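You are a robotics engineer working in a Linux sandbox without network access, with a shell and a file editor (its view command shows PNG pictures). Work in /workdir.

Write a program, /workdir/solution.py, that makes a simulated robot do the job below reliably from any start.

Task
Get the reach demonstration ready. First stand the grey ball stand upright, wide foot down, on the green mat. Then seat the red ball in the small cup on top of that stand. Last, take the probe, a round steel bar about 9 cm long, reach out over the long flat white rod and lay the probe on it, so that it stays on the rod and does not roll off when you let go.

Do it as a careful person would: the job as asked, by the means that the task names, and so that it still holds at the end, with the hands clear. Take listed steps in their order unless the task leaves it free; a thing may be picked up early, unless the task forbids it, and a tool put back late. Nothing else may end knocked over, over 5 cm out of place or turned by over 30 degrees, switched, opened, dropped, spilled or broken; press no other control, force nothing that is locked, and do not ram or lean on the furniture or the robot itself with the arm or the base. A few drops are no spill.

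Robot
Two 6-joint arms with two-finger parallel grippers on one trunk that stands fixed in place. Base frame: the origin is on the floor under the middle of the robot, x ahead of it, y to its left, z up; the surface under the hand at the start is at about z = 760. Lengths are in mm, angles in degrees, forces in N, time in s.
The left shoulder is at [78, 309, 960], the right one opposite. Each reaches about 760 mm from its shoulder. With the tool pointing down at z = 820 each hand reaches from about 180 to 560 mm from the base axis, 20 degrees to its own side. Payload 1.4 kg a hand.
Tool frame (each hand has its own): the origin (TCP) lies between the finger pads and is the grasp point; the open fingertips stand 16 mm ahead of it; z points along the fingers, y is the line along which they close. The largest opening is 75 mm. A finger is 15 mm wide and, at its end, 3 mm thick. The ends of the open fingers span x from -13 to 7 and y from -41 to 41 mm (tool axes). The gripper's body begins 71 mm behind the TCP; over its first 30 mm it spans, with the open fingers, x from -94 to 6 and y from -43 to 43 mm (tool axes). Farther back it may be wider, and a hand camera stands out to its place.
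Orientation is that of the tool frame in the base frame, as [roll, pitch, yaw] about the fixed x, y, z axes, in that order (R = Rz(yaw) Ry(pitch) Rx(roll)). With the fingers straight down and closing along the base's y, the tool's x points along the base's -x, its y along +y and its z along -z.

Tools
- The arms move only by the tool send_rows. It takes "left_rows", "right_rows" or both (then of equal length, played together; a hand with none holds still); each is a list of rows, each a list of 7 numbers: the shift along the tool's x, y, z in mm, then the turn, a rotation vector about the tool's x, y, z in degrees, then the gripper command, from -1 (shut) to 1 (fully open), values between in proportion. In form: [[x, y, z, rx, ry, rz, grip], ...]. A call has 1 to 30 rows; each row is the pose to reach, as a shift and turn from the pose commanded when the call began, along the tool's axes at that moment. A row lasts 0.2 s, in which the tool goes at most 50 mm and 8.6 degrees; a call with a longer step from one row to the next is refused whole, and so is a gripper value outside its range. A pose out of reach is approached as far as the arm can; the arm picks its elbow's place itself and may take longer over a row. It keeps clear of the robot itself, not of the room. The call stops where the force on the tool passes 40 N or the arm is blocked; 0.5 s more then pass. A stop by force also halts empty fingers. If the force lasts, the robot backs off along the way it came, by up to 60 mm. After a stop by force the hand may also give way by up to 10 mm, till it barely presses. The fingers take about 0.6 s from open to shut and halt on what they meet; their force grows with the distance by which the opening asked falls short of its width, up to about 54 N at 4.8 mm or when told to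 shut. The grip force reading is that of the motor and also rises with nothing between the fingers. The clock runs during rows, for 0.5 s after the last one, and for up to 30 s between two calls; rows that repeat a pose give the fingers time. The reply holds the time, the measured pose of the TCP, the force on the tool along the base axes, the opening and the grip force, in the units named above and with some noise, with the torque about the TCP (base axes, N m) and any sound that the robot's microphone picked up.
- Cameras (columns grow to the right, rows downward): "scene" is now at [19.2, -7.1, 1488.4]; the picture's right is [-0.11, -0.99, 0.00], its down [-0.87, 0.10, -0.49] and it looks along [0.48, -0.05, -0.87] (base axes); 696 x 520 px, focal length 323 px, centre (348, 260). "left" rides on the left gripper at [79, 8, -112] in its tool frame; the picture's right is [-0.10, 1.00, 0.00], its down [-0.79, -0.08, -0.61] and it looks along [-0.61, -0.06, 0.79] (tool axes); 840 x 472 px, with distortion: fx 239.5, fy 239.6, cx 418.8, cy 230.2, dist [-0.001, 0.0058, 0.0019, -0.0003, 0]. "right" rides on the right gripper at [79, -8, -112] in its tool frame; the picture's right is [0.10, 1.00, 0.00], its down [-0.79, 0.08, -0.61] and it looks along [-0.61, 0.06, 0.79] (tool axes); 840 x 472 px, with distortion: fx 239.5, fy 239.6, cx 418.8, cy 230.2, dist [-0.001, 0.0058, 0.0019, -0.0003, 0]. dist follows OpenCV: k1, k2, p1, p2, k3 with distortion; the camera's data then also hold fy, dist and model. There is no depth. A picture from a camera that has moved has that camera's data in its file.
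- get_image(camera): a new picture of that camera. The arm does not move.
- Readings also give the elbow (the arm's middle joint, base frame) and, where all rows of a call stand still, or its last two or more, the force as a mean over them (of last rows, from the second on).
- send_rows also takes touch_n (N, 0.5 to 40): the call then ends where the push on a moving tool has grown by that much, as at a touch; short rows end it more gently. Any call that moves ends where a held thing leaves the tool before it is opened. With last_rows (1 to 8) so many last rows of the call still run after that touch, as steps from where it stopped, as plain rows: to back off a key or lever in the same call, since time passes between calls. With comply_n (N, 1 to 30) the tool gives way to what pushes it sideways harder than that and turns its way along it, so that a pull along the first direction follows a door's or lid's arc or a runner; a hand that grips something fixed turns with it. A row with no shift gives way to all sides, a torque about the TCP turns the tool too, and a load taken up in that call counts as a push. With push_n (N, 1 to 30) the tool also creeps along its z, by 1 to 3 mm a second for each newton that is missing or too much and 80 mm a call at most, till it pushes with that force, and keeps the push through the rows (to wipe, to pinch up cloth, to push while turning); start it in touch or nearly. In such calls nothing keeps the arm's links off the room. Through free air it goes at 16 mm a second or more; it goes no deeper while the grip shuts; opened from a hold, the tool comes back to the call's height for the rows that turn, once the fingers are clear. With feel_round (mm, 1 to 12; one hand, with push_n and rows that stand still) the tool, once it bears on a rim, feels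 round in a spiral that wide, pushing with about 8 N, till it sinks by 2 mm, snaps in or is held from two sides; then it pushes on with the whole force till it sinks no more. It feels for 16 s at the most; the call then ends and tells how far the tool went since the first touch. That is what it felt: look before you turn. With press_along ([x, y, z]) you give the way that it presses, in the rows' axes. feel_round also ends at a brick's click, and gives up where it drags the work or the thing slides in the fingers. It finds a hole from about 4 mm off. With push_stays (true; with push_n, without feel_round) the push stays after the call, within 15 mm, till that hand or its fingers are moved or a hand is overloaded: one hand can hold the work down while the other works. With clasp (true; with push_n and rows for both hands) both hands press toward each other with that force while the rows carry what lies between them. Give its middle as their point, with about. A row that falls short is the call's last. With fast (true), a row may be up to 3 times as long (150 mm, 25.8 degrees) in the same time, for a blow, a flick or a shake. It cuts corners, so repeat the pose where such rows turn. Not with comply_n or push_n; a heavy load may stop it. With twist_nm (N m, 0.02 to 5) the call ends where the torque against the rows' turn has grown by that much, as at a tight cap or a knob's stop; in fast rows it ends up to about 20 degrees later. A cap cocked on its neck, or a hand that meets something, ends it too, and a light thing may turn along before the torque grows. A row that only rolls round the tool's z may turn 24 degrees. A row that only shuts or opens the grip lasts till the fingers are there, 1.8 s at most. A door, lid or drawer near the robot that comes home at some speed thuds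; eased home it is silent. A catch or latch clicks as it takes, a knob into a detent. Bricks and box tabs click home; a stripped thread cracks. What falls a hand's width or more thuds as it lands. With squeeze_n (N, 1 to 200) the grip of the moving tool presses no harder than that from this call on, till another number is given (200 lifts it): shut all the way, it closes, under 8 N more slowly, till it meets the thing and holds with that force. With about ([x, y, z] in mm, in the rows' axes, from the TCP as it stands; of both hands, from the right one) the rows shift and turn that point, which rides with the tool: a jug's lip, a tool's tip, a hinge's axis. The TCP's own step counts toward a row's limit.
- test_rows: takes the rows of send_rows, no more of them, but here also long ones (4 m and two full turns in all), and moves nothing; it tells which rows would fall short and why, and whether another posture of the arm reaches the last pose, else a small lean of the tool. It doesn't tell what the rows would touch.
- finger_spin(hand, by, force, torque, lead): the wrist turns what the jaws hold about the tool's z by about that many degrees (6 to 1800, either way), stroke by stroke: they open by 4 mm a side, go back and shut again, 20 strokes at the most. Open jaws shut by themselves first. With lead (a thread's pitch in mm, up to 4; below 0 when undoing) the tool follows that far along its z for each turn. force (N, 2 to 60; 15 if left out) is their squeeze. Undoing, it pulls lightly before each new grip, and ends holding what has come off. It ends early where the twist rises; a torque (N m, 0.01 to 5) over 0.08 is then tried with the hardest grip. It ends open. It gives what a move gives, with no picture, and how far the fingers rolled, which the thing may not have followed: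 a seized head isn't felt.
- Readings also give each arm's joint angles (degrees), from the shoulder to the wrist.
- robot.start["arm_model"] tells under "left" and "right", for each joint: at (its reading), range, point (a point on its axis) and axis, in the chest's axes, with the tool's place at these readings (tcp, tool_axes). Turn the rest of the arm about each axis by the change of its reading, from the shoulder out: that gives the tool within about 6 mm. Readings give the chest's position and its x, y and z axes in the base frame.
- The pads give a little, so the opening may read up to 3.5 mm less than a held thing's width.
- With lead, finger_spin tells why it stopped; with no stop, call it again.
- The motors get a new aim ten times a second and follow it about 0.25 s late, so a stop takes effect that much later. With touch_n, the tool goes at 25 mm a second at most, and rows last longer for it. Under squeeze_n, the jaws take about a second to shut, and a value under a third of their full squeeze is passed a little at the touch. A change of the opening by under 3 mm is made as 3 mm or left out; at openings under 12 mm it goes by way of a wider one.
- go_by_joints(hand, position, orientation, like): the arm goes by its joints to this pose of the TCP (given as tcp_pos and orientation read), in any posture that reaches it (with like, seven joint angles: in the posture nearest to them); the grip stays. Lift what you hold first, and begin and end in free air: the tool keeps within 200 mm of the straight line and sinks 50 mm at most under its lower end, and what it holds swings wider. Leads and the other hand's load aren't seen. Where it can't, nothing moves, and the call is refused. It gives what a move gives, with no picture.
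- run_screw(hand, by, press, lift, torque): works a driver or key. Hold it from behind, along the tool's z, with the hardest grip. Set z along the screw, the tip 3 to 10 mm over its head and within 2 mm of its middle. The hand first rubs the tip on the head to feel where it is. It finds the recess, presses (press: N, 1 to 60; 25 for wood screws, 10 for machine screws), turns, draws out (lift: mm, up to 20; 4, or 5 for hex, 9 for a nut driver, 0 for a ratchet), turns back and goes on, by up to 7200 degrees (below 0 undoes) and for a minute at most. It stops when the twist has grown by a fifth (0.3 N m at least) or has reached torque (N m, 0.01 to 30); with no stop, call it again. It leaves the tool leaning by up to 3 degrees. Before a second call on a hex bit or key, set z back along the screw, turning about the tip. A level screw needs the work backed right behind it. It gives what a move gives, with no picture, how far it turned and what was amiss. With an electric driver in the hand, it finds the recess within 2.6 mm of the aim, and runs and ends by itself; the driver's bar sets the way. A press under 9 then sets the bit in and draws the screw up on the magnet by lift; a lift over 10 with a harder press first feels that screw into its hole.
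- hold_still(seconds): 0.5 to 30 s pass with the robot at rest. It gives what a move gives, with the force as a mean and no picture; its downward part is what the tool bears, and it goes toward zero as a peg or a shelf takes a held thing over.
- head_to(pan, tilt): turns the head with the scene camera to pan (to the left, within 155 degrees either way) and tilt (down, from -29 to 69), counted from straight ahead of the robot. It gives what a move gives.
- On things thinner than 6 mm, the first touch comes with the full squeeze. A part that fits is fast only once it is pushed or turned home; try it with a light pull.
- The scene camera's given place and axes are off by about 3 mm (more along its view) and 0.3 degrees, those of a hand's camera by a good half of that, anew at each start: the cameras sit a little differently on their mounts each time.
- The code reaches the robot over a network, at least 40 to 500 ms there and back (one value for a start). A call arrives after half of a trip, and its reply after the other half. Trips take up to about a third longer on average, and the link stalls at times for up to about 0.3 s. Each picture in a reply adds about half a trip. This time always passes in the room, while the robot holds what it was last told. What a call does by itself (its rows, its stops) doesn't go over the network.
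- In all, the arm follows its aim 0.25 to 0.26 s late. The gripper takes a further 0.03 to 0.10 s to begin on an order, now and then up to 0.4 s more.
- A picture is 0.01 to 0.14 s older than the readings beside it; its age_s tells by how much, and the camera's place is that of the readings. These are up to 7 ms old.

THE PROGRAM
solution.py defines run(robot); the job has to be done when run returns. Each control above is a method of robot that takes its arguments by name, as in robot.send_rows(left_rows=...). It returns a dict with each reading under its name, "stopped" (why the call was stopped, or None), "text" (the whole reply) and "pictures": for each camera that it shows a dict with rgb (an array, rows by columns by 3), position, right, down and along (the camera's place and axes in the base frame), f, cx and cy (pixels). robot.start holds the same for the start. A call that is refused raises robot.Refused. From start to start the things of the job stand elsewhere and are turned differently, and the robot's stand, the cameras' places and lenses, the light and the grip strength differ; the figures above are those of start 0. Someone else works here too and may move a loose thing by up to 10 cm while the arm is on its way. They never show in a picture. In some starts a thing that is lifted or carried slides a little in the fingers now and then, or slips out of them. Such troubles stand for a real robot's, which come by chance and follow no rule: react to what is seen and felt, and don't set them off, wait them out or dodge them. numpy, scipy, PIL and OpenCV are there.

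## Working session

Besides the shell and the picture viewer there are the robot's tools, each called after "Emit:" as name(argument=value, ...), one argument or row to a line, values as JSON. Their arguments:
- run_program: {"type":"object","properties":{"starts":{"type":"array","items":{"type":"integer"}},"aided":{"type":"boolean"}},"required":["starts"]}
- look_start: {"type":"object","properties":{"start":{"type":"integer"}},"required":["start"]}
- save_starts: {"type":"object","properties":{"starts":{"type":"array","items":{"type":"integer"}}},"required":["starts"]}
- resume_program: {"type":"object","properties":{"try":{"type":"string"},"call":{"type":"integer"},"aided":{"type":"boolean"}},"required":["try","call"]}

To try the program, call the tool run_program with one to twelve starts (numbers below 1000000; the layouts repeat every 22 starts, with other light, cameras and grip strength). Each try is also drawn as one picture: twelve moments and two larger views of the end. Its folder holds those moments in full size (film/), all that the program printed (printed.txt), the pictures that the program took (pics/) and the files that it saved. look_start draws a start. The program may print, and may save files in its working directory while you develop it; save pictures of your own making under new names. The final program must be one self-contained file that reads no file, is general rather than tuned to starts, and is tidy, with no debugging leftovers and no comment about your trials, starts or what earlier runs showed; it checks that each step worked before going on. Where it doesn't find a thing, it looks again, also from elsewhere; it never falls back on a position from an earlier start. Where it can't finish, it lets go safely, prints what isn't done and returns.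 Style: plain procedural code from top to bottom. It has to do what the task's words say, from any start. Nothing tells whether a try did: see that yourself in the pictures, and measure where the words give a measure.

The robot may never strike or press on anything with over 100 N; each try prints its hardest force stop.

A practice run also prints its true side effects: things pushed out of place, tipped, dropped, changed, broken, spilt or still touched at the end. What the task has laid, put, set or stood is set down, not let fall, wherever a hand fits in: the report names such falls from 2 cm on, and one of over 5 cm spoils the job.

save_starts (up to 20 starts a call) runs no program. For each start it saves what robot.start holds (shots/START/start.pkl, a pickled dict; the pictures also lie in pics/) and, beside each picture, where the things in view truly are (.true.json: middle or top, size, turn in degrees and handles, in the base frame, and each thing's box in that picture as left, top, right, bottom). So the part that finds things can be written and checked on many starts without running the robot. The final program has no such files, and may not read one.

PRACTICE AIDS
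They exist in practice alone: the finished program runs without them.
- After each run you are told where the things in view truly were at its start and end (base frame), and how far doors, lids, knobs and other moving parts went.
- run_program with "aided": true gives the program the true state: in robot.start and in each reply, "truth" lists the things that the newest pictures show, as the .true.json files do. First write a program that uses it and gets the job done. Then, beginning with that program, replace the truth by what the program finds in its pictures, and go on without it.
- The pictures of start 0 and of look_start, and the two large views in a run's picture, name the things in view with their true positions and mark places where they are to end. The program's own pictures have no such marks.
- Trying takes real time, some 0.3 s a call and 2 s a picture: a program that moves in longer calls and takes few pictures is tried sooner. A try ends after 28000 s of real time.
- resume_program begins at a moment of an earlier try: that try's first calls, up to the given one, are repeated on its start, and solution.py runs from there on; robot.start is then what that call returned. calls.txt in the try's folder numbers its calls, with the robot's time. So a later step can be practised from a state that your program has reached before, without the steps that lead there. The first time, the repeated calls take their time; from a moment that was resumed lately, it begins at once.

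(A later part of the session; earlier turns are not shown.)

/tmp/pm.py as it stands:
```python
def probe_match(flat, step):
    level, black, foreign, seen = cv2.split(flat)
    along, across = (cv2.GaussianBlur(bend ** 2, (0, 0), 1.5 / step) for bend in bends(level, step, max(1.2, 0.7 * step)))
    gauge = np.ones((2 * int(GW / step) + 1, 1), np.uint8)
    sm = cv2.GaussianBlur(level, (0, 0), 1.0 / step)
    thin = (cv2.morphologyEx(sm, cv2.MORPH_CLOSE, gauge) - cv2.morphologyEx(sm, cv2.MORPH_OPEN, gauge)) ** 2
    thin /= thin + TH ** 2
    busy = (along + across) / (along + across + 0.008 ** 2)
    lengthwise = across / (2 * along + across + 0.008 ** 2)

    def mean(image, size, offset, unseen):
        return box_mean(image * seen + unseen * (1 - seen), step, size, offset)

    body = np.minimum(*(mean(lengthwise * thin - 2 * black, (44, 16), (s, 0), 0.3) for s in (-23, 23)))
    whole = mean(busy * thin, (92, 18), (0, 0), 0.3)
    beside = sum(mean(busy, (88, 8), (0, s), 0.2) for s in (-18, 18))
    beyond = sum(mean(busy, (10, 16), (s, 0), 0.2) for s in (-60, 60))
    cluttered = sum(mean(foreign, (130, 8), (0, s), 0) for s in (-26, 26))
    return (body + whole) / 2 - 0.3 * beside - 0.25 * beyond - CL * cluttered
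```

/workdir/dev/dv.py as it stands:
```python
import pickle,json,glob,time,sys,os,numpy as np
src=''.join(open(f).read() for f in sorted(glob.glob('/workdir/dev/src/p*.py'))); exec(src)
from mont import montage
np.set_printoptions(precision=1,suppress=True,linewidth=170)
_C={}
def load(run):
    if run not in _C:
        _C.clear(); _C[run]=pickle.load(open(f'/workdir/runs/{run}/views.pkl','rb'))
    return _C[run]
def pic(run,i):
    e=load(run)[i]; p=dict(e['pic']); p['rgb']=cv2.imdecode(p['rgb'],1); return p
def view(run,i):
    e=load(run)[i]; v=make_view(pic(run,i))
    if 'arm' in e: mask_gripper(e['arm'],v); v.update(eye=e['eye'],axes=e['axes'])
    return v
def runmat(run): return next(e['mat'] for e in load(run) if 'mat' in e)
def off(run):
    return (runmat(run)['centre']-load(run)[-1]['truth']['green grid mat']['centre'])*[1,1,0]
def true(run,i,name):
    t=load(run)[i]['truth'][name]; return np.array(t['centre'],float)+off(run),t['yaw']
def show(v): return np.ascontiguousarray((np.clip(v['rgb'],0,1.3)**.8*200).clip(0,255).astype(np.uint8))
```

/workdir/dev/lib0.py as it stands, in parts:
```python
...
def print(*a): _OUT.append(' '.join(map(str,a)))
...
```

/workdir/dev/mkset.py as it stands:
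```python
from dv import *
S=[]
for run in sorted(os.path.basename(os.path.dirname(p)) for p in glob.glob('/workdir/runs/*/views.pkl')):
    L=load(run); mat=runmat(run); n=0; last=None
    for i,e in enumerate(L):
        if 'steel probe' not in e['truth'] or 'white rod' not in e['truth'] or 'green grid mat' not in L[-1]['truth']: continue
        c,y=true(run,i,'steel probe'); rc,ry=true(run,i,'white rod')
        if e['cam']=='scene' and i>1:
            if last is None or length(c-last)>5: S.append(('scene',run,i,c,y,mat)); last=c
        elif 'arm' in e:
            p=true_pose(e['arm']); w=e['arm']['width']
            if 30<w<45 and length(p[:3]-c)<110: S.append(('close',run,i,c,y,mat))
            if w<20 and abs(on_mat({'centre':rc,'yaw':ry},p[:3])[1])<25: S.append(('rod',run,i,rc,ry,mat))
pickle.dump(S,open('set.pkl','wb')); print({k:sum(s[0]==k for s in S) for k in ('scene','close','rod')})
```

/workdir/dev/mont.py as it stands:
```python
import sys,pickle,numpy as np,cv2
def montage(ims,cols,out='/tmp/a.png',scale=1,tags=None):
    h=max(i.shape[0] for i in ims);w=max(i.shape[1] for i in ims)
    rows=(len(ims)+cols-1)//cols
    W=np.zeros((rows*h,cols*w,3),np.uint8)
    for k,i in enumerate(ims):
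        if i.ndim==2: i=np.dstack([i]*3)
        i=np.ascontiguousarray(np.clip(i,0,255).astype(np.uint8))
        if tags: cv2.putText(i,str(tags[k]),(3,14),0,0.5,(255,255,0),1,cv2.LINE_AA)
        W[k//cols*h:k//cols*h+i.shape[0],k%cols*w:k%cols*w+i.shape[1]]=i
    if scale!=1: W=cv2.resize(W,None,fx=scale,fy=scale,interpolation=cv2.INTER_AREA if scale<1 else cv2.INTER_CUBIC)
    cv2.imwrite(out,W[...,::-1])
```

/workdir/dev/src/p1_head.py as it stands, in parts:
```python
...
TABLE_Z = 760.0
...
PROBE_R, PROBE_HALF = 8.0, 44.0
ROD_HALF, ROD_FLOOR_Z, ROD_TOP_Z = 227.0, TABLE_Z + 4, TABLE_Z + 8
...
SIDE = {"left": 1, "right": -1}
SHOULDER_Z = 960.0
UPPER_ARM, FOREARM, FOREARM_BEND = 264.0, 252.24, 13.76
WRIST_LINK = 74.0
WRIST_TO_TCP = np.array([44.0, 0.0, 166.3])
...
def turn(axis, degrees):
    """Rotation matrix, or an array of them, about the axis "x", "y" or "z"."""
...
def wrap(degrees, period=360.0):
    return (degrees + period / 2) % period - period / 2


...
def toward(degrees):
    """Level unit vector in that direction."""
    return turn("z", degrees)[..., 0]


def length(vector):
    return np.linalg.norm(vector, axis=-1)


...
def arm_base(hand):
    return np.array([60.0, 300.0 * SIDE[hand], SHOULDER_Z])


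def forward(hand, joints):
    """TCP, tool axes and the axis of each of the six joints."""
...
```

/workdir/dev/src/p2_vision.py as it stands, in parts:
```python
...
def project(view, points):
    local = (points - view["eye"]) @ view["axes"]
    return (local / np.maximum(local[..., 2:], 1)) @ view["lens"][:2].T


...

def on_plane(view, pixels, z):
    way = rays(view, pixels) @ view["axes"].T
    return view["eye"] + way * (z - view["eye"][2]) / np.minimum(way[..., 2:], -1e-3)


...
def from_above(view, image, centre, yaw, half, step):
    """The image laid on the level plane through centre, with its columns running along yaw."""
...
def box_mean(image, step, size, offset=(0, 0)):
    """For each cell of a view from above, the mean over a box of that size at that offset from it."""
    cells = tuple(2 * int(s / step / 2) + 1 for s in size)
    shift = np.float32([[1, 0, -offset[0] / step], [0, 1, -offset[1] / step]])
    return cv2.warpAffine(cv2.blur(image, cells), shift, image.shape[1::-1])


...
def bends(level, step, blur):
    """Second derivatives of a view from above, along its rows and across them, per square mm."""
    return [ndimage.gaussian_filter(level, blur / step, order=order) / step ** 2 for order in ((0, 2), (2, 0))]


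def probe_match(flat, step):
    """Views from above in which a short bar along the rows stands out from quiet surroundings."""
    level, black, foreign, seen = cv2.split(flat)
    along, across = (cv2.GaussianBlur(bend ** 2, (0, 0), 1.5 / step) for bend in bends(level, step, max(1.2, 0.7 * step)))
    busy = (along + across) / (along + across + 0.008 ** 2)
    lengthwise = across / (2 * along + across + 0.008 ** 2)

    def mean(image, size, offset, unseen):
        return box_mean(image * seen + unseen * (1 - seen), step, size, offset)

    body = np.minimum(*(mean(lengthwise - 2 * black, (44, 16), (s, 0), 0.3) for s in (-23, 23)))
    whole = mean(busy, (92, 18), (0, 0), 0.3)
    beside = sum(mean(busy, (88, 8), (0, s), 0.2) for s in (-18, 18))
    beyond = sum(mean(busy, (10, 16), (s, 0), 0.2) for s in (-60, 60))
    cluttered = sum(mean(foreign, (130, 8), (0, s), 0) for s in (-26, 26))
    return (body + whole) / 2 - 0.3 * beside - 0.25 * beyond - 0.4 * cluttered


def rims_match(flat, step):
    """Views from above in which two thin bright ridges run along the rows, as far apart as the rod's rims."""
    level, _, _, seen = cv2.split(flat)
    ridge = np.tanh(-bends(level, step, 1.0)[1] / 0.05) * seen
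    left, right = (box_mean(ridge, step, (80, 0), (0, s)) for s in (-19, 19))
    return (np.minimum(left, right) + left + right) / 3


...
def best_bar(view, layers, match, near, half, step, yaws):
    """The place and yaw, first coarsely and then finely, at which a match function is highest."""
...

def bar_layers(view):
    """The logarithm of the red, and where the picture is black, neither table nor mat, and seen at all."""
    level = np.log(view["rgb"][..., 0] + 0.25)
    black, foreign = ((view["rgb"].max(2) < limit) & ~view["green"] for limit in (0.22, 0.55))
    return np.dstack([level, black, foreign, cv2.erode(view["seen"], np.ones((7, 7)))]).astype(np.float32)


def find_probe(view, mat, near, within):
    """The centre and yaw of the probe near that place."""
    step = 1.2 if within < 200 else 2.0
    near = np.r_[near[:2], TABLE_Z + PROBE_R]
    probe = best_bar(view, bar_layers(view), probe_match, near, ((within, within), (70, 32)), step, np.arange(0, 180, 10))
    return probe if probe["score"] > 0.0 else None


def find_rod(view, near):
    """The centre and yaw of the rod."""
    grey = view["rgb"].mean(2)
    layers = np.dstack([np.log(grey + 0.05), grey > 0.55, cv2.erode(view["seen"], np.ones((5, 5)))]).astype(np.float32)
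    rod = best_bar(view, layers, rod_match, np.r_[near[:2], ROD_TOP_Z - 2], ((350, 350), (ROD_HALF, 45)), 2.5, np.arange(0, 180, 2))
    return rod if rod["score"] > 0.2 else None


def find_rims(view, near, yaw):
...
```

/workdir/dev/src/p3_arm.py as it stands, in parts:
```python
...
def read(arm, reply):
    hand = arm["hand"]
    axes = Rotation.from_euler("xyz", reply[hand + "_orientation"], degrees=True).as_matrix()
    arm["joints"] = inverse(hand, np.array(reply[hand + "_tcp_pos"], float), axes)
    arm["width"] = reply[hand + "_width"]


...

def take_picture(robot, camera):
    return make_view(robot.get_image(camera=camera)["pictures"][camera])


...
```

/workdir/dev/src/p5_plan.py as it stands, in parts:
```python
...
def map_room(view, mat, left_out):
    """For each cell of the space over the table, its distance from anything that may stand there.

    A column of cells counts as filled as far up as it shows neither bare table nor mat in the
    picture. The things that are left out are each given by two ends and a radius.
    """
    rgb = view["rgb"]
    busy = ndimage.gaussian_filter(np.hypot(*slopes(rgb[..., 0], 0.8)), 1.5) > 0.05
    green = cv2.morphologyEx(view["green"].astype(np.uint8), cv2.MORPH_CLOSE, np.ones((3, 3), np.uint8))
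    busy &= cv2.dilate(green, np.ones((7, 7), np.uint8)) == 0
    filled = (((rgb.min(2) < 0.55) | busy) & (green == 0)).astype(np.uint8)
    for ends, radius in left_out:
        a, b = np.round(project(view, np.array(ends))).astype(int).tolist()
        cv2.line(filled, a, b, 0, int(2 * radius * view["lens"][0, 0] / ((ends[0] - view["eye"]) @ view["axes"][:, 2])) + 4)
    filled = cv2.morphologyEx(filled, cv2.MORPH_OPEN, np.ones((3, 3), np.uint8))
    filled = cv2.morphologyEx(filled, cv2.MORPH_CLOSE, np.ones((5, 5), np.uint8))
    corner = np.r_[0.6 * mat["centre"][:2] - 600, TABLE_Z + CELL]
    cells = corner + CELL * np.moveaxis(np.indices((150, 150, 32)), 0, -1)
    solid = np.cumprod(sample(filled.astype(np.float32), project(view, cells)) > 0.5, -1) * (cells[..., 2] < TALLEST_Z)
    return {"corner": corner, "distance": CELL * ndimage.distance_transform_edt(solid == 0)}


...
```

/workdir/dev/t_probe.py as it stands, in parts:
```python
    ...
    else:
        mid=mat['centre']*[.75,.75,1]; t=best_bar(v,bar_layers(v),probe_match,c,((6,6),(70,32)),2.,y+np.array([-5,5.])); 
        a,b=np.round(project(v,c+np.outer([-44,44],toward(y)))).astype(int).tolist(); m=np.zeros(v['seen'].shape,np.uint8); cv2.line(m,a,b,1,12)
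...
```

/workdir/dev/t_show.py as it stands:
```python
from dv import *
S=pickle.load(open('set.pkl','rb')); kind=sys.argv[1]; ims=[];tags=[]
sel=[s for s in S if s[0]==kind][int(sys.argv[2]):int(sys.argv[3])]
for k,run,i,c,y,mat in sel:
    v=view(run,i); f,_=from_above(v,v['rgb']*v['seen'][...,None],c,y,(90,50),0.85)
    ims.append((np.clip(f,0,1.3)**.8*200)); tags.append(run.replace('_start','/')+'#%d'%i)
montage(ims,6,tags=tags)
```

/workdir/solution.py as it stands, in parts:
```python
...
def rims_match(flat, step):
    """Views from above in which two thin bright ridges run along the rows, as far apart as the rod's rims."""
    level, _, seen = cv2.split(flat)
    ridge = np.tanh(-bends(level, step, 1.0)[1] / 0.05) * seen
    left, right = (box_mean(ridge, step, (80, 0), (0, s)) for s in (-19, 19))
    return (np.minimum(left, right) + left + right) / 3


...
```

```bash
cd /workdir/dev; sed -i 's/bar_layers(v),probe_match/bar_layers(v),dv.probe_match/' t_probe.py; for p in "GW=14;TH=0.1;CL=0.4" "GW=16;TH=0.08;CL=0.4" ; do echo $p; python t_probe.py scene,close "$p;exec(open('/tmp/pm.py').read())" | awk '/^close 01/ || /mean/ || /start2 |start17|#/' ; done
```

```text
GW=14;TH=0.1;CL=0.4
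close 011_start1 25 [-0.6 -4.4 -5.  52.3]
close 011_start1 26 [ 0.4 -3.6  3.  33.3]
close 011_start1 29 [-1.4 -5.1 -5.  49.8]
close 011_start1 31 [ 2.2 -3.2  1.  37.5]
close 011_start1 33 [-2.5 -5.  -5.  48.3]
close 011_start1 34 [ 0.3 -3.3  3.  39.4]
close 011_start1 35 [ 2.  -3.8  3.  37.7]
scene 011_start17 13 [   1.     1.2    1.    42.8   14.7 -267.6  537.3]
scene 011_start2 6 [   4.     0.7   -1.    32.5   17.3 -367.7   88.2]
scene 012_start2 20 [   4.     0.7   -1.    32.5   17.6 -368.    87.3]
close 012_start2 33 [ 9.5  2.3  0.  19. ]
close 012_start2 34 [nan nan nan nan]
scene 012_start2 36 [   4.    -0.3   -1.    35.7   17.3 -368.    87.3]
close 012_start2 39 [nan nan nan nan]
close 012_start2 44 [nan nan nan nan]
close 012_start2 49 [nan nan nan nan]
close 012_start21 46 [-0.6  3.3 -4.   8.3]
close 012_start21 51 [31.2  0.2 10.   7.8]
close 013_start4 34 [ 5.9 -5.8  2.  27.7]
close 013_start6 29 [ 1.  -4.5 -3.  24.4]
scene 23 mean [   1.4   -0.7   -0.    48.2   14.7 -379.7  -95.4] sd [  1.9   2.8   1.2  11.9   4.3  34.4 227.8] min [  -3.1   -8.3   -1.    25.5    7.8 -430.1 -337.8] max [   4.     4.1    3.    71.8   24.  -267.6  537.3]
close 70 mean [ 2.5 -0.3  0.4 41.7] sd [ 4.7  2.   2.5 18. ] min [-5.  -5.8 -5.   7.8] max [31.2  3.3 10.  75.6]
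GW=16;TH=0.08;CL=0.4
close 011_start1 25 [ 0.  -4.3 -5.  56.1]
close 011_start1 26 [ 0.4 -3.6  3.  38.1]
close 011_start1 29 [-0.9 -5.2 -5.  53.5]
close 011_start1 31 [ 2.8 -3.2  1.  41.5]
close 011_start1 33 [-1.9 -5.  -5.  52.2]
close 011_start1 35 [ 1.9 -3.2  1.  42.1]
scene 011_start17 13 [   0.     1.    -1.    47.7   21.5 -364.8 -214.9]
scene 011_start2 6 [   4.     0.7   -1.    37.2   24.8 -422.9 -236. ]
scene 012_start2 20 [   4.     0.7   -1.    37.1   25.2 -423.8 -239.1]
close 012_start2 33 [10.1  2.3  0.  23.4]
close 012_start2 34 [nan nan nan nan]
scene 012_start2 36 [   4.    -0.3   -1.    39.9   25.7 -423.8 -239.1]
close 012_start2 39 [nan nan nan nan]
close 012_start2 44 [nan nan nan nan]
close 012_start2 48 [ 8.   1.9 -5.  34. ]
close 012_start2 49 [nan nan nan nan]
close 012_start21 46 [-0.6  3.3 -4.  11.7]
close 013_start4 34 [ 5.4 -6.4  0.  30.5]
close 013_start6 29 [ 0.4 -4.5 -3.  29.7]
scene 23 mean [   1.5   -0.6   -0.    52.5   21.7 -391.3 -177.6] sd [  1.8   2.9   1.2  11.9   5.7  28.8 155. ] min [  -3.1   -8.3   -1.    30.3   13.7 -434.8 -329.2] max [   4.     4.2    3.    76.2   38.2 -347.8  160.2]
close 70 mean [ 1.9 -0.4  0.  46.9] sd [ 3.   1.9  2.2 17.6] min [-5.4 -6.4 -5.  11. ] max [10.1  3.3  3.  78.4]
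```

```bash
cd /workdir/dev; sed -i 's/if 30<w<45 and length(p\[:3\]-c)<110/if 30<w<45 and 30<length(p[:3]-c)<115/' mkset.py; python mkset.py; python t_show.py close 0 60;  python t_probe.py close "GW=14;TH=0.09;CL=0.4;exec(open('/tmp/pm.py').read())"
```

```text
{'scene': 23, 'close': 56, 'rod': 19}
close 011_start1 25 [-0.6 -4.4 -5.  53.7]
close 011_start1 26 [ 0.4 -3.6  3.  35. ]
close 011_start1 29 [-1.6 -5.2 -5.  51.2]
close 011_start1 33 [-2.8 -5.  -5.  49.6]
close 011_start1 34 [ 0.5 -3.2  3.  40.6]
close 012_start2 33 [ 9.2  2.5  0.  20.5]
close 012_start2 48 [ 8.2  1.8 -5.  30.9]
close 013_start4 34 [ 6.  -5.8  2.  28.4]
close 013_start6 29 [ 0.7 -4.4 -3.  26.5]
close 56 mean [ 2.5 -0.2 -0.1 47.6] sd [ 2.8  2.   2.3 15.3] min [-2.8 -5.8 -5.  13.8] max [ 9.2  2.9  4.  76.8]
```

View /tmp/a.png

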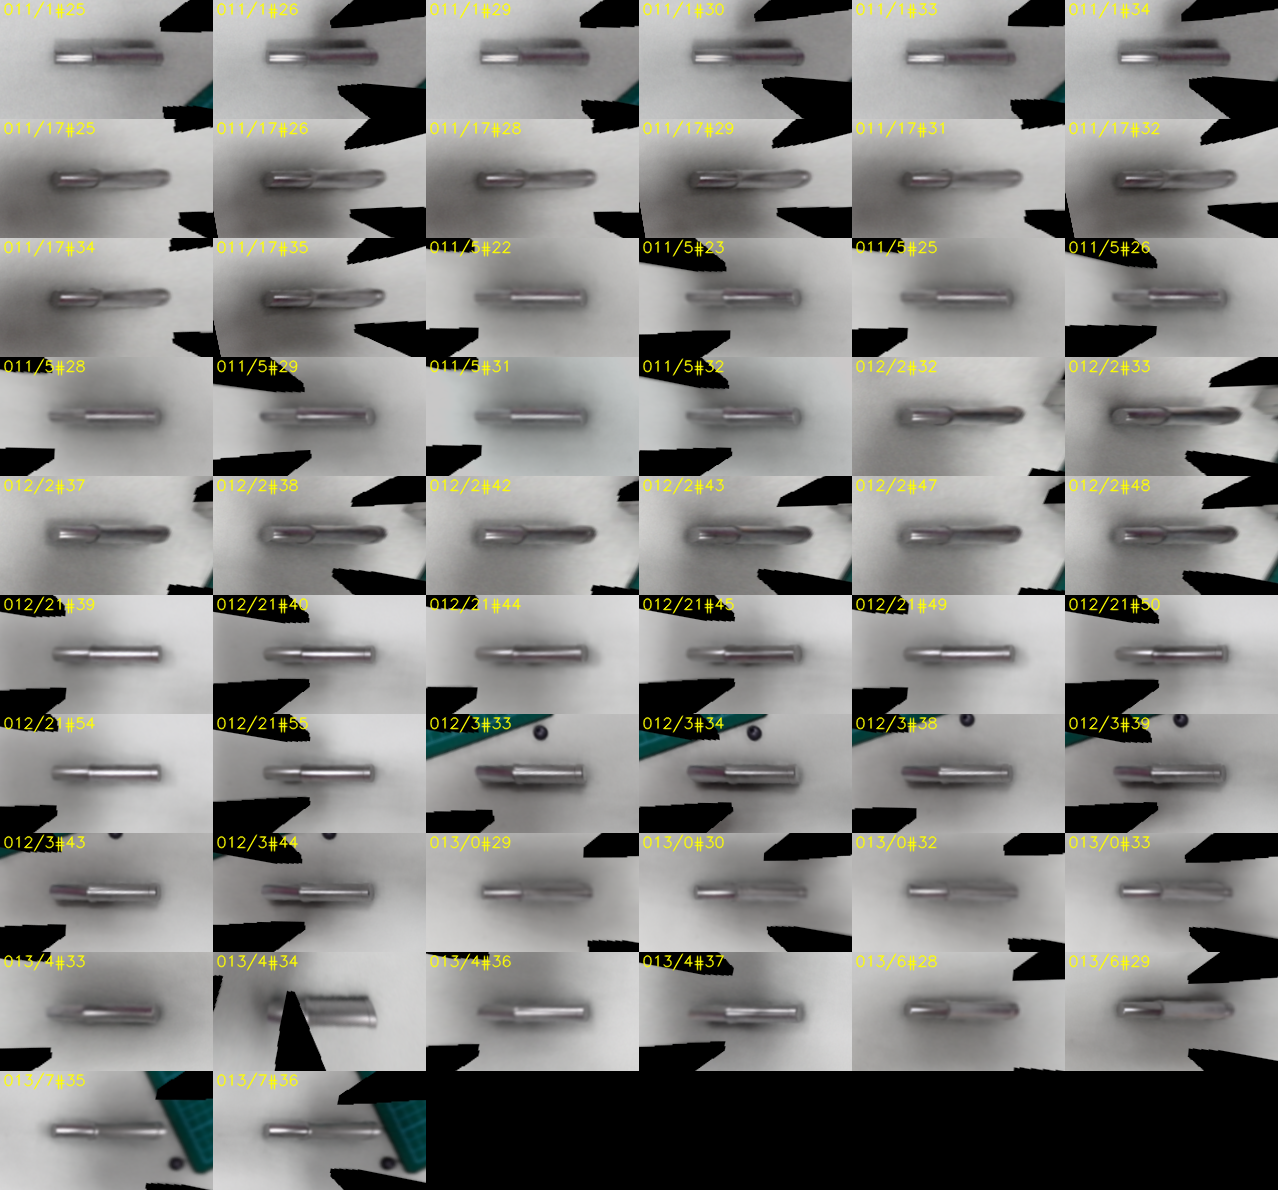

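```bash
cd /workdir/dev; python - <<'E'
p='src/p2_vision.py'
s=open(p).read()
i=s.index('def probe_match'); j=s.index('def rims_match')
s=s[:i]+'''def probe_match(flat, step):
    """Views from above in which a short thin bar along the rows stands out from quiet surroundings."""
    level, black, foreign, seen = cv2.split(flat)
    along, across = (cv2.GaussianBlur(bend ** 2, (0, 0), 1.5 / step) for bend in bends(level, step, max(1.2, 0.7 * step)))
    busy = (along + across) / (along + across + 0.008 ** 2)
    lengthwise = across / (2 * along + across + 0.008 ** 2)
    smooth, gauge = cv2.GaussianBlur(level, (0, 0), 1 / step), np.ones((2 * int(14.5 / step) + 1, 1), np.uint8)
    relief = cv2.morphologyEx(smooth, cv2.MORPH_CLOSE, gauge) - cv2.morphologyEx(smooth, cv2.MORPH_OPEN, gauge)
    thin = relief ** 2 / (relief ** 2 + 0.09 ** 2)

    def mean(image, size, offset, unseen):
        return box_mean(image * seen + unseen * (1 - seen), step, size, offset)

    body = np.minimum(*(mean(lengthwise * thin - 2 * black, (44, 16), (s, 0), 0.2) for s in (-23, 23)))
    whole = mean(busy * thin, (92, 18), (0, 0), 0.2)
    beside = sum(mean(busy, (88, 8), (0, s), 0.2) for s in (-18, 18))
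    beyond = sum(mean(busy, (10, 16), (s, 0), 0.2) for s in (-60, 60))
    off_table = sum(mean(foreign, (130, 8), (0, s), 0) for s in (-26, 26))
    return (body + whole) / 2 - 0.3 * beside - 0.25 * beyond - 0.5 * off_table


'''+s[j:]
s=s.replace('for limit in (0.22, 0.55))','for limit in (0.22, 0.42))')
i=s.index('def find_probe'); j=s.index('def find_rod')
s=s[:i]+'''def find_probe(view, mat, near, within):
    """The centre and yaw of the probe near that place. A wide search has to be surer of it."""
    step, least = (1.2, 0.13) if within < 100 else (2.0, 0.27)
    near = np.r_[near[:2], TABLE_Z + PROBE_R]
    probe = best_bar(view, bar_layers(view), probe_match, near, ((within, within), (70, 32)), step, np.arange(0, 180, 10))
    return probe if probe["score"] > least else None


def laid_probe(view, rod):
    """The probe, if it lies along the rod and between its rims."""
    near, half = np.r_[rod["centre"][:2], ROD_FLOOR_Z + PROBE_R], ((ROD_HALF - PROBE_HALF, 6), (70, 32))
    probe = best_bar(view, bar_layers(view), probe_match, near, half, 1.2, rod["yaw"] + np.array([-3, 0, 3]))
    return dict(probe, laid=True) if probe["score"] > -1 and abs(in_frame(rod, probe["centre"])[1]) < 14 else None


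'''+s[j:]
open(p,'w').write(s)
E
sed -i 's/\bon_mat(/in_frame(/g' src/*.py wrap.py *.py; grep -n "def in_frame" -A3 src/p2_vision.py; grep -n "is_in_frame\|stand_is" src/*.py
cat > t_laid.py <<'E'
from dv import *
S=pickle.load(open('set.pkl','rb'))
for kind,run,i,c,y,mat in S:
    if kind!='scene': continue
    v=view(run,i); rod=find_rod(v,mat['centre']*[.75,.75,1]); rc,ry=true(run,i,'white rod'); p=laid_probe(v,rod)
    print(run,i,'rod',round(rod['score'],2),in_frame({'centre':rc,'yaw':ry},rod['centre']),round(wrap(rod['yaw']-ry,180),1),'on' if abs(in_frame(rod,c)[1])<15 else 'off',p and (round(p['score'],2),in_frame(rod,p['centre'])))
E
python t_laid.py; python t_probe.py scene,close | awk '/^close 01/ || /mean/'
```

```text
80:def in_frame(mat, points):
81-    """Points in the mat's own axes: along its length, and across."""
82-    return ((points - mat["centre"]) @ turn("z", mat["yaw"]))[..., :2]
83-
src/p6_job.py:99:def stand_is_on_mat(scene):
src/p6_job.py:313:        if not stand_is_on_mat(scene):
010_start1 8 rod 0.62 [ 2.8 -1.1] 0.2 off None
011_start1 8 rod 0.62 [ 1.6 -1.1] 0.2 off None
011_start17 13 rod 0.65 [19.  -1.7] 0.6 off None
011_start2 6 rod 0.56 [-13.3  -2.4] -0.4 off None
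011_start5 7 rod 0.74 [-10.1   1.8] 0.0 off None
012_start19 15 rod 0.67 [-14.2   1.1] -0.4 off None
012_start2 20 rod 0.56 [-13.3  -2.4] -0.4 off None
012_start2 36 rod 0.56 [-13.3  -2.4] -0.4 off None
012_start21 25 rod 0.49 [ 8.6 -0.1] 1.2 off None
012_start21 43 rod 0.49 [11.1 -0.1] 1.2 off None
012_start3 16 rod 0.62 [-1.  -4.2] 0.2 off None
012_start3 37 rod 0.62 [ 1.5 -4.1] 0.2 off None
012_start3 42 rod 0.63 [-2.3 -4.2] 0.2 off None
013_start0 16 rod 0.62 [-14.8   7.6] 0.2 off None
013_start0 31 rod 0.62 [-12.3   7.5] 0.2 off None
013_start0 36 rod 0.44 [-9.9  6.5] -0.2 on (np.float32(0.28), array([-37.8,   2.4]))
013_start4 21 rod 0.42 [-41.2  -2.6] 1.2 off None
013_start4 35 rod 0.42 [-39.9  -2.5] 1.2 off None
013_start4 40 rod 0.34 [-29.9  -2.2] 0.8 on (np.float32(0.53), array([35.6, -7.9]))
013_start6 13 rod 0.56 [-4.7  2.9] 0.6 off None
013_start6 32 rod 0.46 [3.  3.6] -0.4 on (np.float32(0.38), array([ 6.6, -4.8]))
013_start7 23 rod 0.62 [-1.5  3.6] -0.6 off None
013_start7 39 rod 0.48 [-2.7  4.8] -0.6 on (np.float32(0.35), array([-31.2,  -9. ]))Traceback (most recent call last):
  File "/workdir/dev/t_probe.py", line 16, in <module>
    f=find_probe(v2,mat,mid,400); r=np.r_[rel(t),100*f['score'],in_frame(mat,f['centre'])*np.sign(toward(mat['yaw'])@mat['centre'])]
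                                                     ~^^^^^^^^^
TypeError: 'NoneType' object is not subscriptable
```

```bash
cd /workdir/dev; sed -i "s/f=find_probe(v2,mat,mid,400)/f=best_bar(v2,bar_layers(v2),dv.probe_match,np.r_[mid[:2],768],((450,450),(70,32)),2.,np.arange(0,180,10))/" t_probe.py;  python t_probe.py scene,close | awk '/^close 01/ || /mean/'; sed -i 's/ and abs(in_frame(rod, probe\["centre"\])\[1\]) < 14 else/ else/' src/p2_vision.py; python t_laid.py | cut -d' ' -f1,2,4,8-
```

```text
close 011_start1 25 [-0.6 -4.3 -5.  54.1]
close 011_start1 29 [-1.6 -5.2 -5.  51.6]
close 011_start1 33 [-2.2 -5.2 -5.  50.2]
close 011_start1 34 [ 0.5 -3.2  3.  45.9]
close 011_start17 26 [ 21.1   2.1 -10.   17. ]
close 012_start2 33 [ 9.7 -1.6  8.  25.6]
close 012_start2 38 [ 5.  -0.3  5.  41.9]
close 012_start2 48 [ 4.6 -0.1  5.  40.2]
close 013_start4 33 [ 0.6  3.8  2.  55.9]
close 013_start4 34 [12.7 -2.6 14.  28.3]
close 013_start4 37 [ 7.3  4.  -6.  59.5]
close 013_start6 29 [-1.2 -6.1 -5.  41.9]
scene 23 mean [   1.5   -0.6    0.1   49.7   18.2 -400.   -70.3] sd [  1.9   2.8   1.3  11.9   7.6  55.3 257.6] min [  -3.1   -8.3   -1.    27.    10.6 -538.9 -337.5] max [   4.     4.2    3.    73.3   39.9 -267.6  537.3]
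close 56 mean [ 2.8 -0.2  0.2 50.8] sd [ 3.9  2.   3.6 14.7] min [ -2.5  -6.1 -10.   13.6] max [21.1  4.  14.  77. ]
010_start1 8 0.62 0.2 off (np.float32(0.12), array([177.5,  15.8]))
011_start1 8 0.62 0.2 off (np.float32(0.12), array([178.2,  16. ]))
011_start17 13 0.65 0.6 off (np.float32(0.05), array([-125.7,  -17.3]))
011_start2 6 0.56 -0.4 off (np.float32(0.14), array([163. ,  17.5]))
011_start5 7 0.74 1.8] 0.0 off (np.float32(0.18), array([-160.4,   19.1]))
012_start19 15 0.67 1.1] -0.4 off (np.float32(0.24), array([-157.5,   18.3]))
012_start2 20 0.56 -0.4 off (np.float32(0.14), array([162.4,  17.5]))
012_start2 36 0.56 -0.4 off (np.float32(0.14), array([162.4,  17.4]))
012_start21 25 0.49 1.2 off (np.float32(0.12), array([-181.2,  -15.5]))
012_start21 43 0.49 off (np.float32(0.12), array([-184.2,  -15.7]))
012_start3 16 0.62 0.2 off (np.float32(0.08), array([-171.5,   16.2]))
012_start3 37 0.62 0.2 off (np.float32(0.09), array([-168.6,   15.4]))
012_start3 42 0.63 off (np.float32(0.07), array([-172.8,   15.6]))
013_start0 16 0.62 7.6] 0.2 off (np.float32(0.15), array([-159.9,   18.5]))
013_start0 31 0.62 7.5] 0.2 off (np.float32(0.15), array([-162.9,   18.1]))
013_start0 36 0.44 -0.2 on (np.float32(0.28), array([-37.8,   2.4]))
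013_start4 21 0.42 1.2 off (np.float32(0.1), array([132.5,  14.7]))
013_start4 35 0.42 1.2 off (np.float32(0.1), array([133.7,  14.7]))
013_start4 40 0.34 0.8 on (np.float32(0.53), array([35.6, -7.9]))
013_start6 13 0.56 0.6 off (np.float32(0.09), array([170.4,  15.6]))
013_start6 32 0.46 -0.4 on (np.float32(0.38), array([ 6.6, -4.8]))
013_start7 23 0.62 -0.6 off (np.float32(0.18), array([-175. ,   18.1]))
013_start7 39 0.48 -0.6 on (np.float32(0.35), array([-31.2,  -9. ]))
```

```bash
cd /workdir/dev; cat > t_plate.py <<'E'
from dv import *
ims=[];tags=[]
for run,i in (('013_start0',16),('011_start17',13),('012_start19',15),('012_start21',25),('013_start7',23),('011_start2',6)):
    v=view(run,i); f,_=from_above(v,v['rgb'],np.array([400,0,760.]),-90,(800,550),3.8); f=(np.clip(f,0,1.3)**.8*200)[::-1].astype(np.uint8).copy()
    for x in (0,200): y=int((950-x)/3.8); cv2.line(f,(0,y),(420,y),(255,0,0),1)
    for s in (1,-1): cv2.circle(f,(int((800-300*s)/3.8),int((950-60)/3.8)),int(650/3.8),(255,255,0),1)
    ims.append(f); tags.append(run)
montage(ims,3,tags=tags)
E
python t_plate.py
```

```text
(no output)
```

View /tmp/a.png

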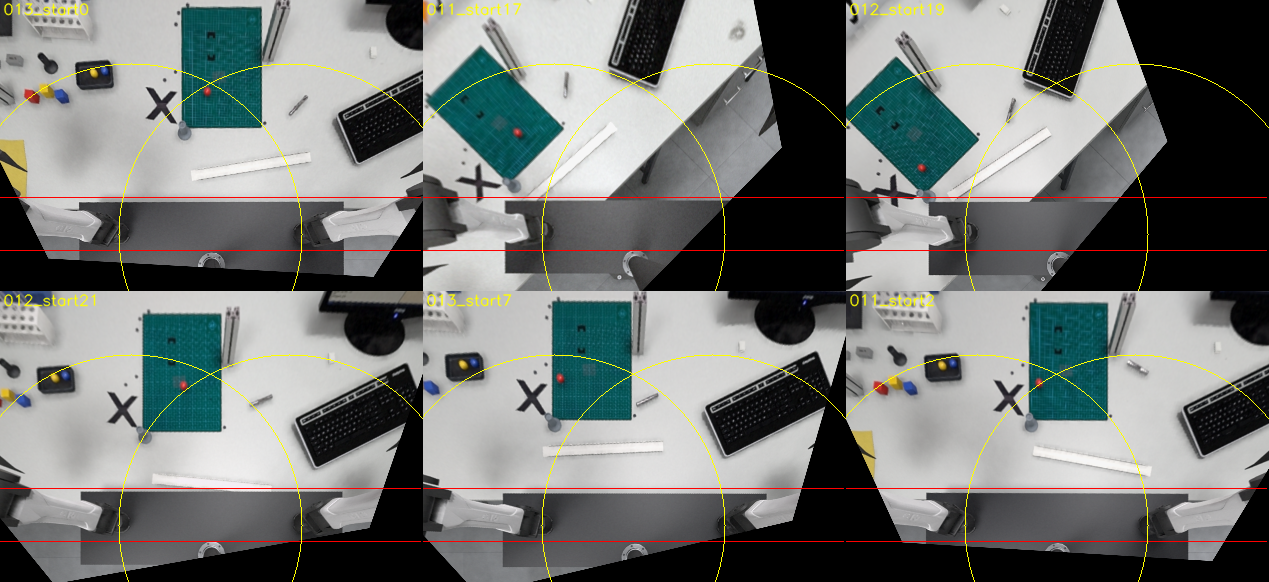

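```bash
cd /workdir/dev; python - <<'E'
def sub(path, a, b, n=1):
    s=open(path).read(); assert s.count(a)>=1, (path,a); open(path,'w').write(s.replace(a,b) if n==0 else s.replace(a,b,n))
p='src/p2_vision.py'
sub(p,'level, black, foreign, seen = cv2.split(flat)','level, barred, seen = cv2.split(flat)')
sub(p,'thin - 2 * black,','thin - 2 * barred,')
sub(p,'''    off_table = sum(mean(foreign, (130, 8), (0, s), 0) for s in (-26, 26))
''','')
sub(p,' - 0.5 * off_table','')
sub(p,'level, _, _, seen','level, _, seen')
s=open(p).read()
i=s.index('def bar_layers'); j=s.index('def find_probe')
s=s[:i]+'''def bar_layers(view):
    """The logarithm of the red, where no probe can be (black, base plate, out of reach), and what is seen."""
    ground = on_plane(view, np.moveaxis(np.indices(view["seen"].shape)[::-1], 0, -1).astype(float), TABLE_Z)[..., :2]
    far = np.minimum(*(length(ground - arm_base(hand)[:2]) for hand in SIDE)) > 780
    barred = far | (np.abs(ground) < PLATE_HALF).all(-1) | ((view["rgb"].max(2) < 0.22) & ~view["green"])
    return np.dstack([np.log(view["rgb"][..., 0] + 0.25), barred, cv2.erode(view["seen"], np.ones((7, 7)))]).astype(np.float32)


'''+s[j:]
i=s.index('def laid_probe'); j=s.index('def find_rod')
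s=s[:i]+'''def laid_probe(view, rod):
    """The probe, if it lies along the rod: the strip between the rims is dark for just its length."""
    centre = np.r_[rod["centre"][:2], ROD_FLOOR_Z + PROBE_R / 2]
    flat, place = from_above(view, bar_layers(view), centre, rod["yaw"], (ROD_HALF + 40, 12), 2.0)
    level = flat[..., 0].mean(0, keepdims=True)
    middle = np.maximum(*(box_mean(level, 2.0, (26, 0), (s, 0)) for s in (-26, 26)))
    ends = np.minimum(*(box_mean(level, 2.0, (16, 0), (s, 0)) for s in (-62, 62)))
    darker = (ends - np.maximum(middle, box_mean(level, 2.0, (26, 0))))[0, 40:-40]
    found = {"centre": place(6, 40 + darker.argmax()), "yaw": rod["yaw"], "score": darker.max(), "laid": True}
    return found if found["score"] > -1 else None


'''+s[j:]
s=s.replace('''def in_frame(mat, points):
    """Points in the mat's own axes: along its length, and across."""
    return ((points - mat["centre"]) @ turn("z", mat["yaw"]))[..., :2]
''','''def in_frame(thing, points):
    """Points in the own axes of the mat or the rod: along its length, and across."""
    return ((points - thing["centre"]) @ turn("z", thing["yaw"]))[..., :2]
''')
open(p,'w').write(s)
sub('src/p1_head.py','SHOULDER_Z = 960.0\n','PLATE_HALF = np.array([195.0, 510.0])\nSHOULDER_Z = 960.0\n')
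E
python t_probe.py scene,close | awk '/^close 01/ || /mean/';  python t_laid.py | sed 's/rod.*\(o[nf]\+ \)/\1/'
```

```text
close 011_start1 25 [-0.6 -4.3 -5.  54.1]
close 011_start1 29 [-1.6 -5.2 -5.  51.6]
close 011_start1 33 [-2.2 -5.2 -5.  50.2]
close 011_start1 34 [ 0.5 -3.2  3.  45.9]
close 012_start2 33 [ 9.7 -1.6  8.  25.6]
close 012_start2 38 [ 5.  -0.3  5.  41.9]
close 012_start2 48 [ 4.6 -0.1  5.  40.2]
close 013_start4 33 [ 0.6  3.8  2.  55.9]
close 013_start4 34 [15.7 -2.3 18.  29.6]
close 013_start4 37 [ 7.3  4.  -6.  59.5]
close 013_start6 29 [-1.2 -6.1 -5.  41.9]
scene 23 mean [   1.5   -0.6    0.1   49.7   27.  -351.8 -370.8] sd [  1.9   2.8   1.3  11.9   6.   61.4 248.7] min [  -3.1   -8.3   -1.    27.    19.2 -539.6 -485.4] max [   4.     4.2    3.    73.3   40.8 -318.   403.2]
close 56 mean [ 2.6 -0.2  0.6 52.6] sd [ 3.1  2.   3.6 11.6] min [-2.5 -6.1 -6.  25.6] max [15.7  4.  18.  77. ]
010_start1 8 off (np.float32(-0.01), array([-10.,  -0.]))
011_start1 8 off (np.float32(-0.01), array([-12.,   0.]))
011_start17 13 off (np.float32(-0.01), array([-130.,   -0.]))
011_start2 6 off (np.float32(-0.01), array([-2.,  0.]))
011_start5 7 off (np.float32(-0.0), array([158.,  -0.]))
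012_start19 15 off (np.float32(-0.0), array([-8.,  0.]))
012_start2 20 off (np.float32(-0.01), array([-2.,  0.]))
012_start2 36 off (np.float32(-0.01), array([-4.,  0.]))
012_start21 25 off (np.float32(0.0), array([-20.,  -0.]))
012_start21 43 off (np.float32(0.0), array([-18.,  -0.]))
012_start3 16 off (np.float32(0.0), array([-150.,    0.]))
012_start3 37 off (np.float32(0.0), array([46., -0.]))
012_start3 42 off (np.float32(0.0), array([152.,  -0.]))
013_start0 16 off (np.float32(-0.0), array([170.,  -0.]))
013_start0 31 off (np.float32(-0.01), array([122.,  -0.]))
013_start0 36 on (np.float32(0.43), array([-44.,   0.]))
013_start4 21 off (np.float32(-0.01), array([-26.,  -0.]))
013_start4 35 off (np.float32(-0.01), array([-46.,  -0.]))
013_start4 40 on (np.float32(0.32), array([46.,  0.]))
013_start6 13 off (np.float32(-0.0), array([6., 0.]))
013_start6 32 on (np.float32(0.42), array([-2.,  0.]))
013_start7 23 off (np.float32(0.0), array([154.,   0.]))
013_start7 39 on (np.float32(0.39), array([-28.,  -0.]))
```

```bash
cd /workdir/dev; cat > t_false.py <<'E'
import dv
from dv import *
S=pickle.load(open('set.pkl','rb')); ims=[];tags=[]
for kind,run,i,c,y,mat in S:
    if kind!='scene': continue
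    v=view(run,i); mid=mat['centre']*[.75,.75,1]
    a,b=np.round(project(v,c+np.outer([-44,44],toward(y)))).astype(int).tolist(); m=np.zeros(v['seen'].shape,np.uint8); cv2.line(m,a,b,1,12)
    v2=dict(v,rgb=np.where(m[...,None]>0,np.median(v['rgb'][cv2.dilate(m,np.ones((5,5)))>m],0),v['rgb']).astype(np.float32))
    f=best_bar(v2,bar_layers(v2),dv.probe_match,np.r_[mid[:2],768],((450,450),(70,32)),2.,np.arange(0,180,10))
    im,_=from_above(v,v['rgb'],f['centre'],f['yaw'],(120,70),1.15); ims.append(np.clip(im,0,1.3)**.8*200); tags.append('%.2f %d %d'%(f['score'],*f['centre'][:2]))
montage(ims,6,tags=tags)
E
python t_false.py
```

```text
(no output)
```

View /tmp/a.png

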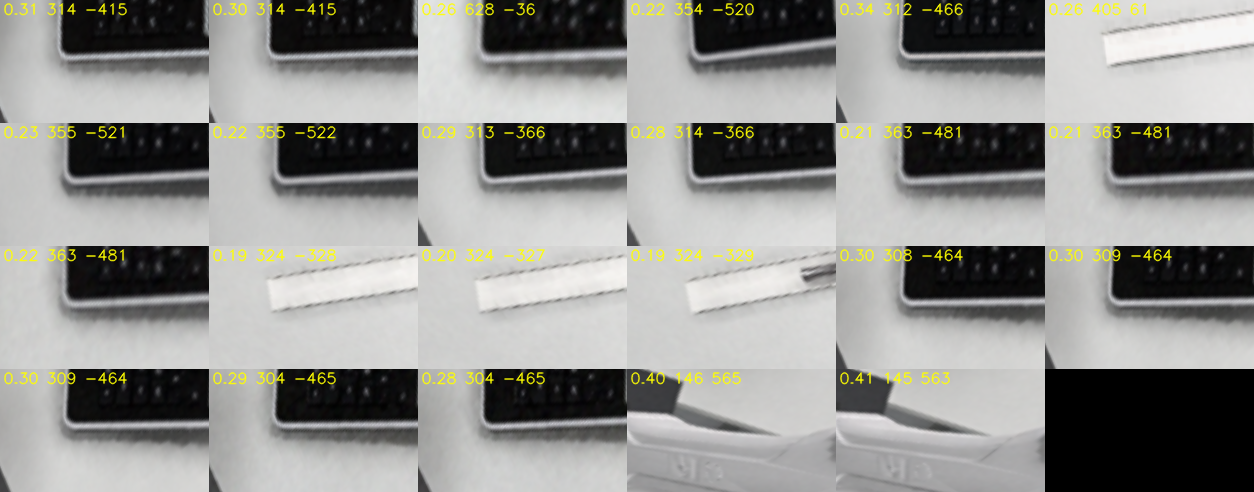

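```bash
cd /workdir/dev; python - <<'E'
def sub(path, a, b, n=1):
    s=open(path).read(); assert s.count(a)>=1, (path,a); open(path,'w').write(s.replace(a,b) if n==0 else s.replace(a,b,n))
p='src/p2_vision.py'
sub(p,'beside = sum(mean(busy, (88, 8), (0, s), 0.2) for s in (-18, 18))','beside = sum(mean(busy + 1.5 * barred, (88, 8), (0, s), 0.2) for s in (-18, 18))')
sub(p,'found["score"] > -1','found["score"] > 0.13')
sub(p,'''def on_plane(view, pixels, z):''','''def paint(image, view, ends, radius, value):
    """Paint over the part of the image that shows a round-ended bar between two points."""
    a, b = np.round(project(view, np.array(ends))).astype(int).tolist()
    depth = np.mean((ends - view["eye"]) @ view["axes"][:, 2])
    cv2.line(image, a, b, value, int(2 * radius * view["lens"][0, 0] / max(depth, 100)) + 4)


def on_plane(view, pixels, z):''')
p='src/p5_plan.py'
sub(p,'''        a, b = np.round(project(view, np.array(ends))).astype(int).tolist()
        cv2.line(filled, a, b, 0, int(2 * radius * view["lens"][0, 0] / ((ends[0] - view["eye"]) @ view["axes"][:, 2])) + 4)
''','''        paint(filled, view, ends, radius, 0)
''')
p='src/p3_arm.py'
sub(p,'''    arm["width"] = reply[hand + "_width"]
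''','''    arm["width"], arm["elbow"] = reply[hand + "_width"], np.array(reply[hand + "_elbow"], float)
''')
sub(p,'''def take_picture''','''def mask_arms(arms, view):
    """The view without the parts in which the arms may show."""
    seen = view["seen"].copy()
    for arm in arms:
        base, (place, axes, _) = arm_base(arm["hand"]), forward(arm["hand"], arm["joints"])
        joints = [np.r_[base[:2], TABLE_Z], base, arm["elbow"], place - axes @ WRIST_TO_TCP, place]
        for ends in zip(joints, joints[1:]):
            paint(seen, view, ends, 55, 0)
    return dict(view, seen=seen)


def take_picture''')
E
cat > t_mask.py <<'E'
from dv import *
ims=[]
for run,i in (('013_start0',16),('011_start17',13),('012_start19',15),('013_start7',23)):
    v=view(run,i); r=load(run)[i]['r']; arms=[]
    for h in SIDE: a={'hand':h}; read(a,r); arms.append(a)
    m=mask_arms(arms,v); im=show(v); im[...,0]=np.where(m['seen']>0,im[...,0],im[...,0]//2+120); ims.append(im)
montage(ims,2,scale=.85)
E
python t_mask.py; python t_probe.py scene,close | awk '/mean/'
```

```text
scene 23 mean [   1.5   -0.6    0.1   49.7   18.6 -288.7  -13. ] sd [  1.9   2.8   1.3  11.9   7.7 196.1 239. ] min [  -3.1   -8.3   -1.    27.     9.2 -539.6 -304.2] max [  4.    4.2   3.   73.3  40.8  73.5 537.3]
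close 56 mean [ 2.6 -0.2  0.6 52.6] sd [ 3.1  2.   3.6 11.6] min [-2.5 -6.1 -6.  25.6] max [15.7  4.  18.  77. ]
```

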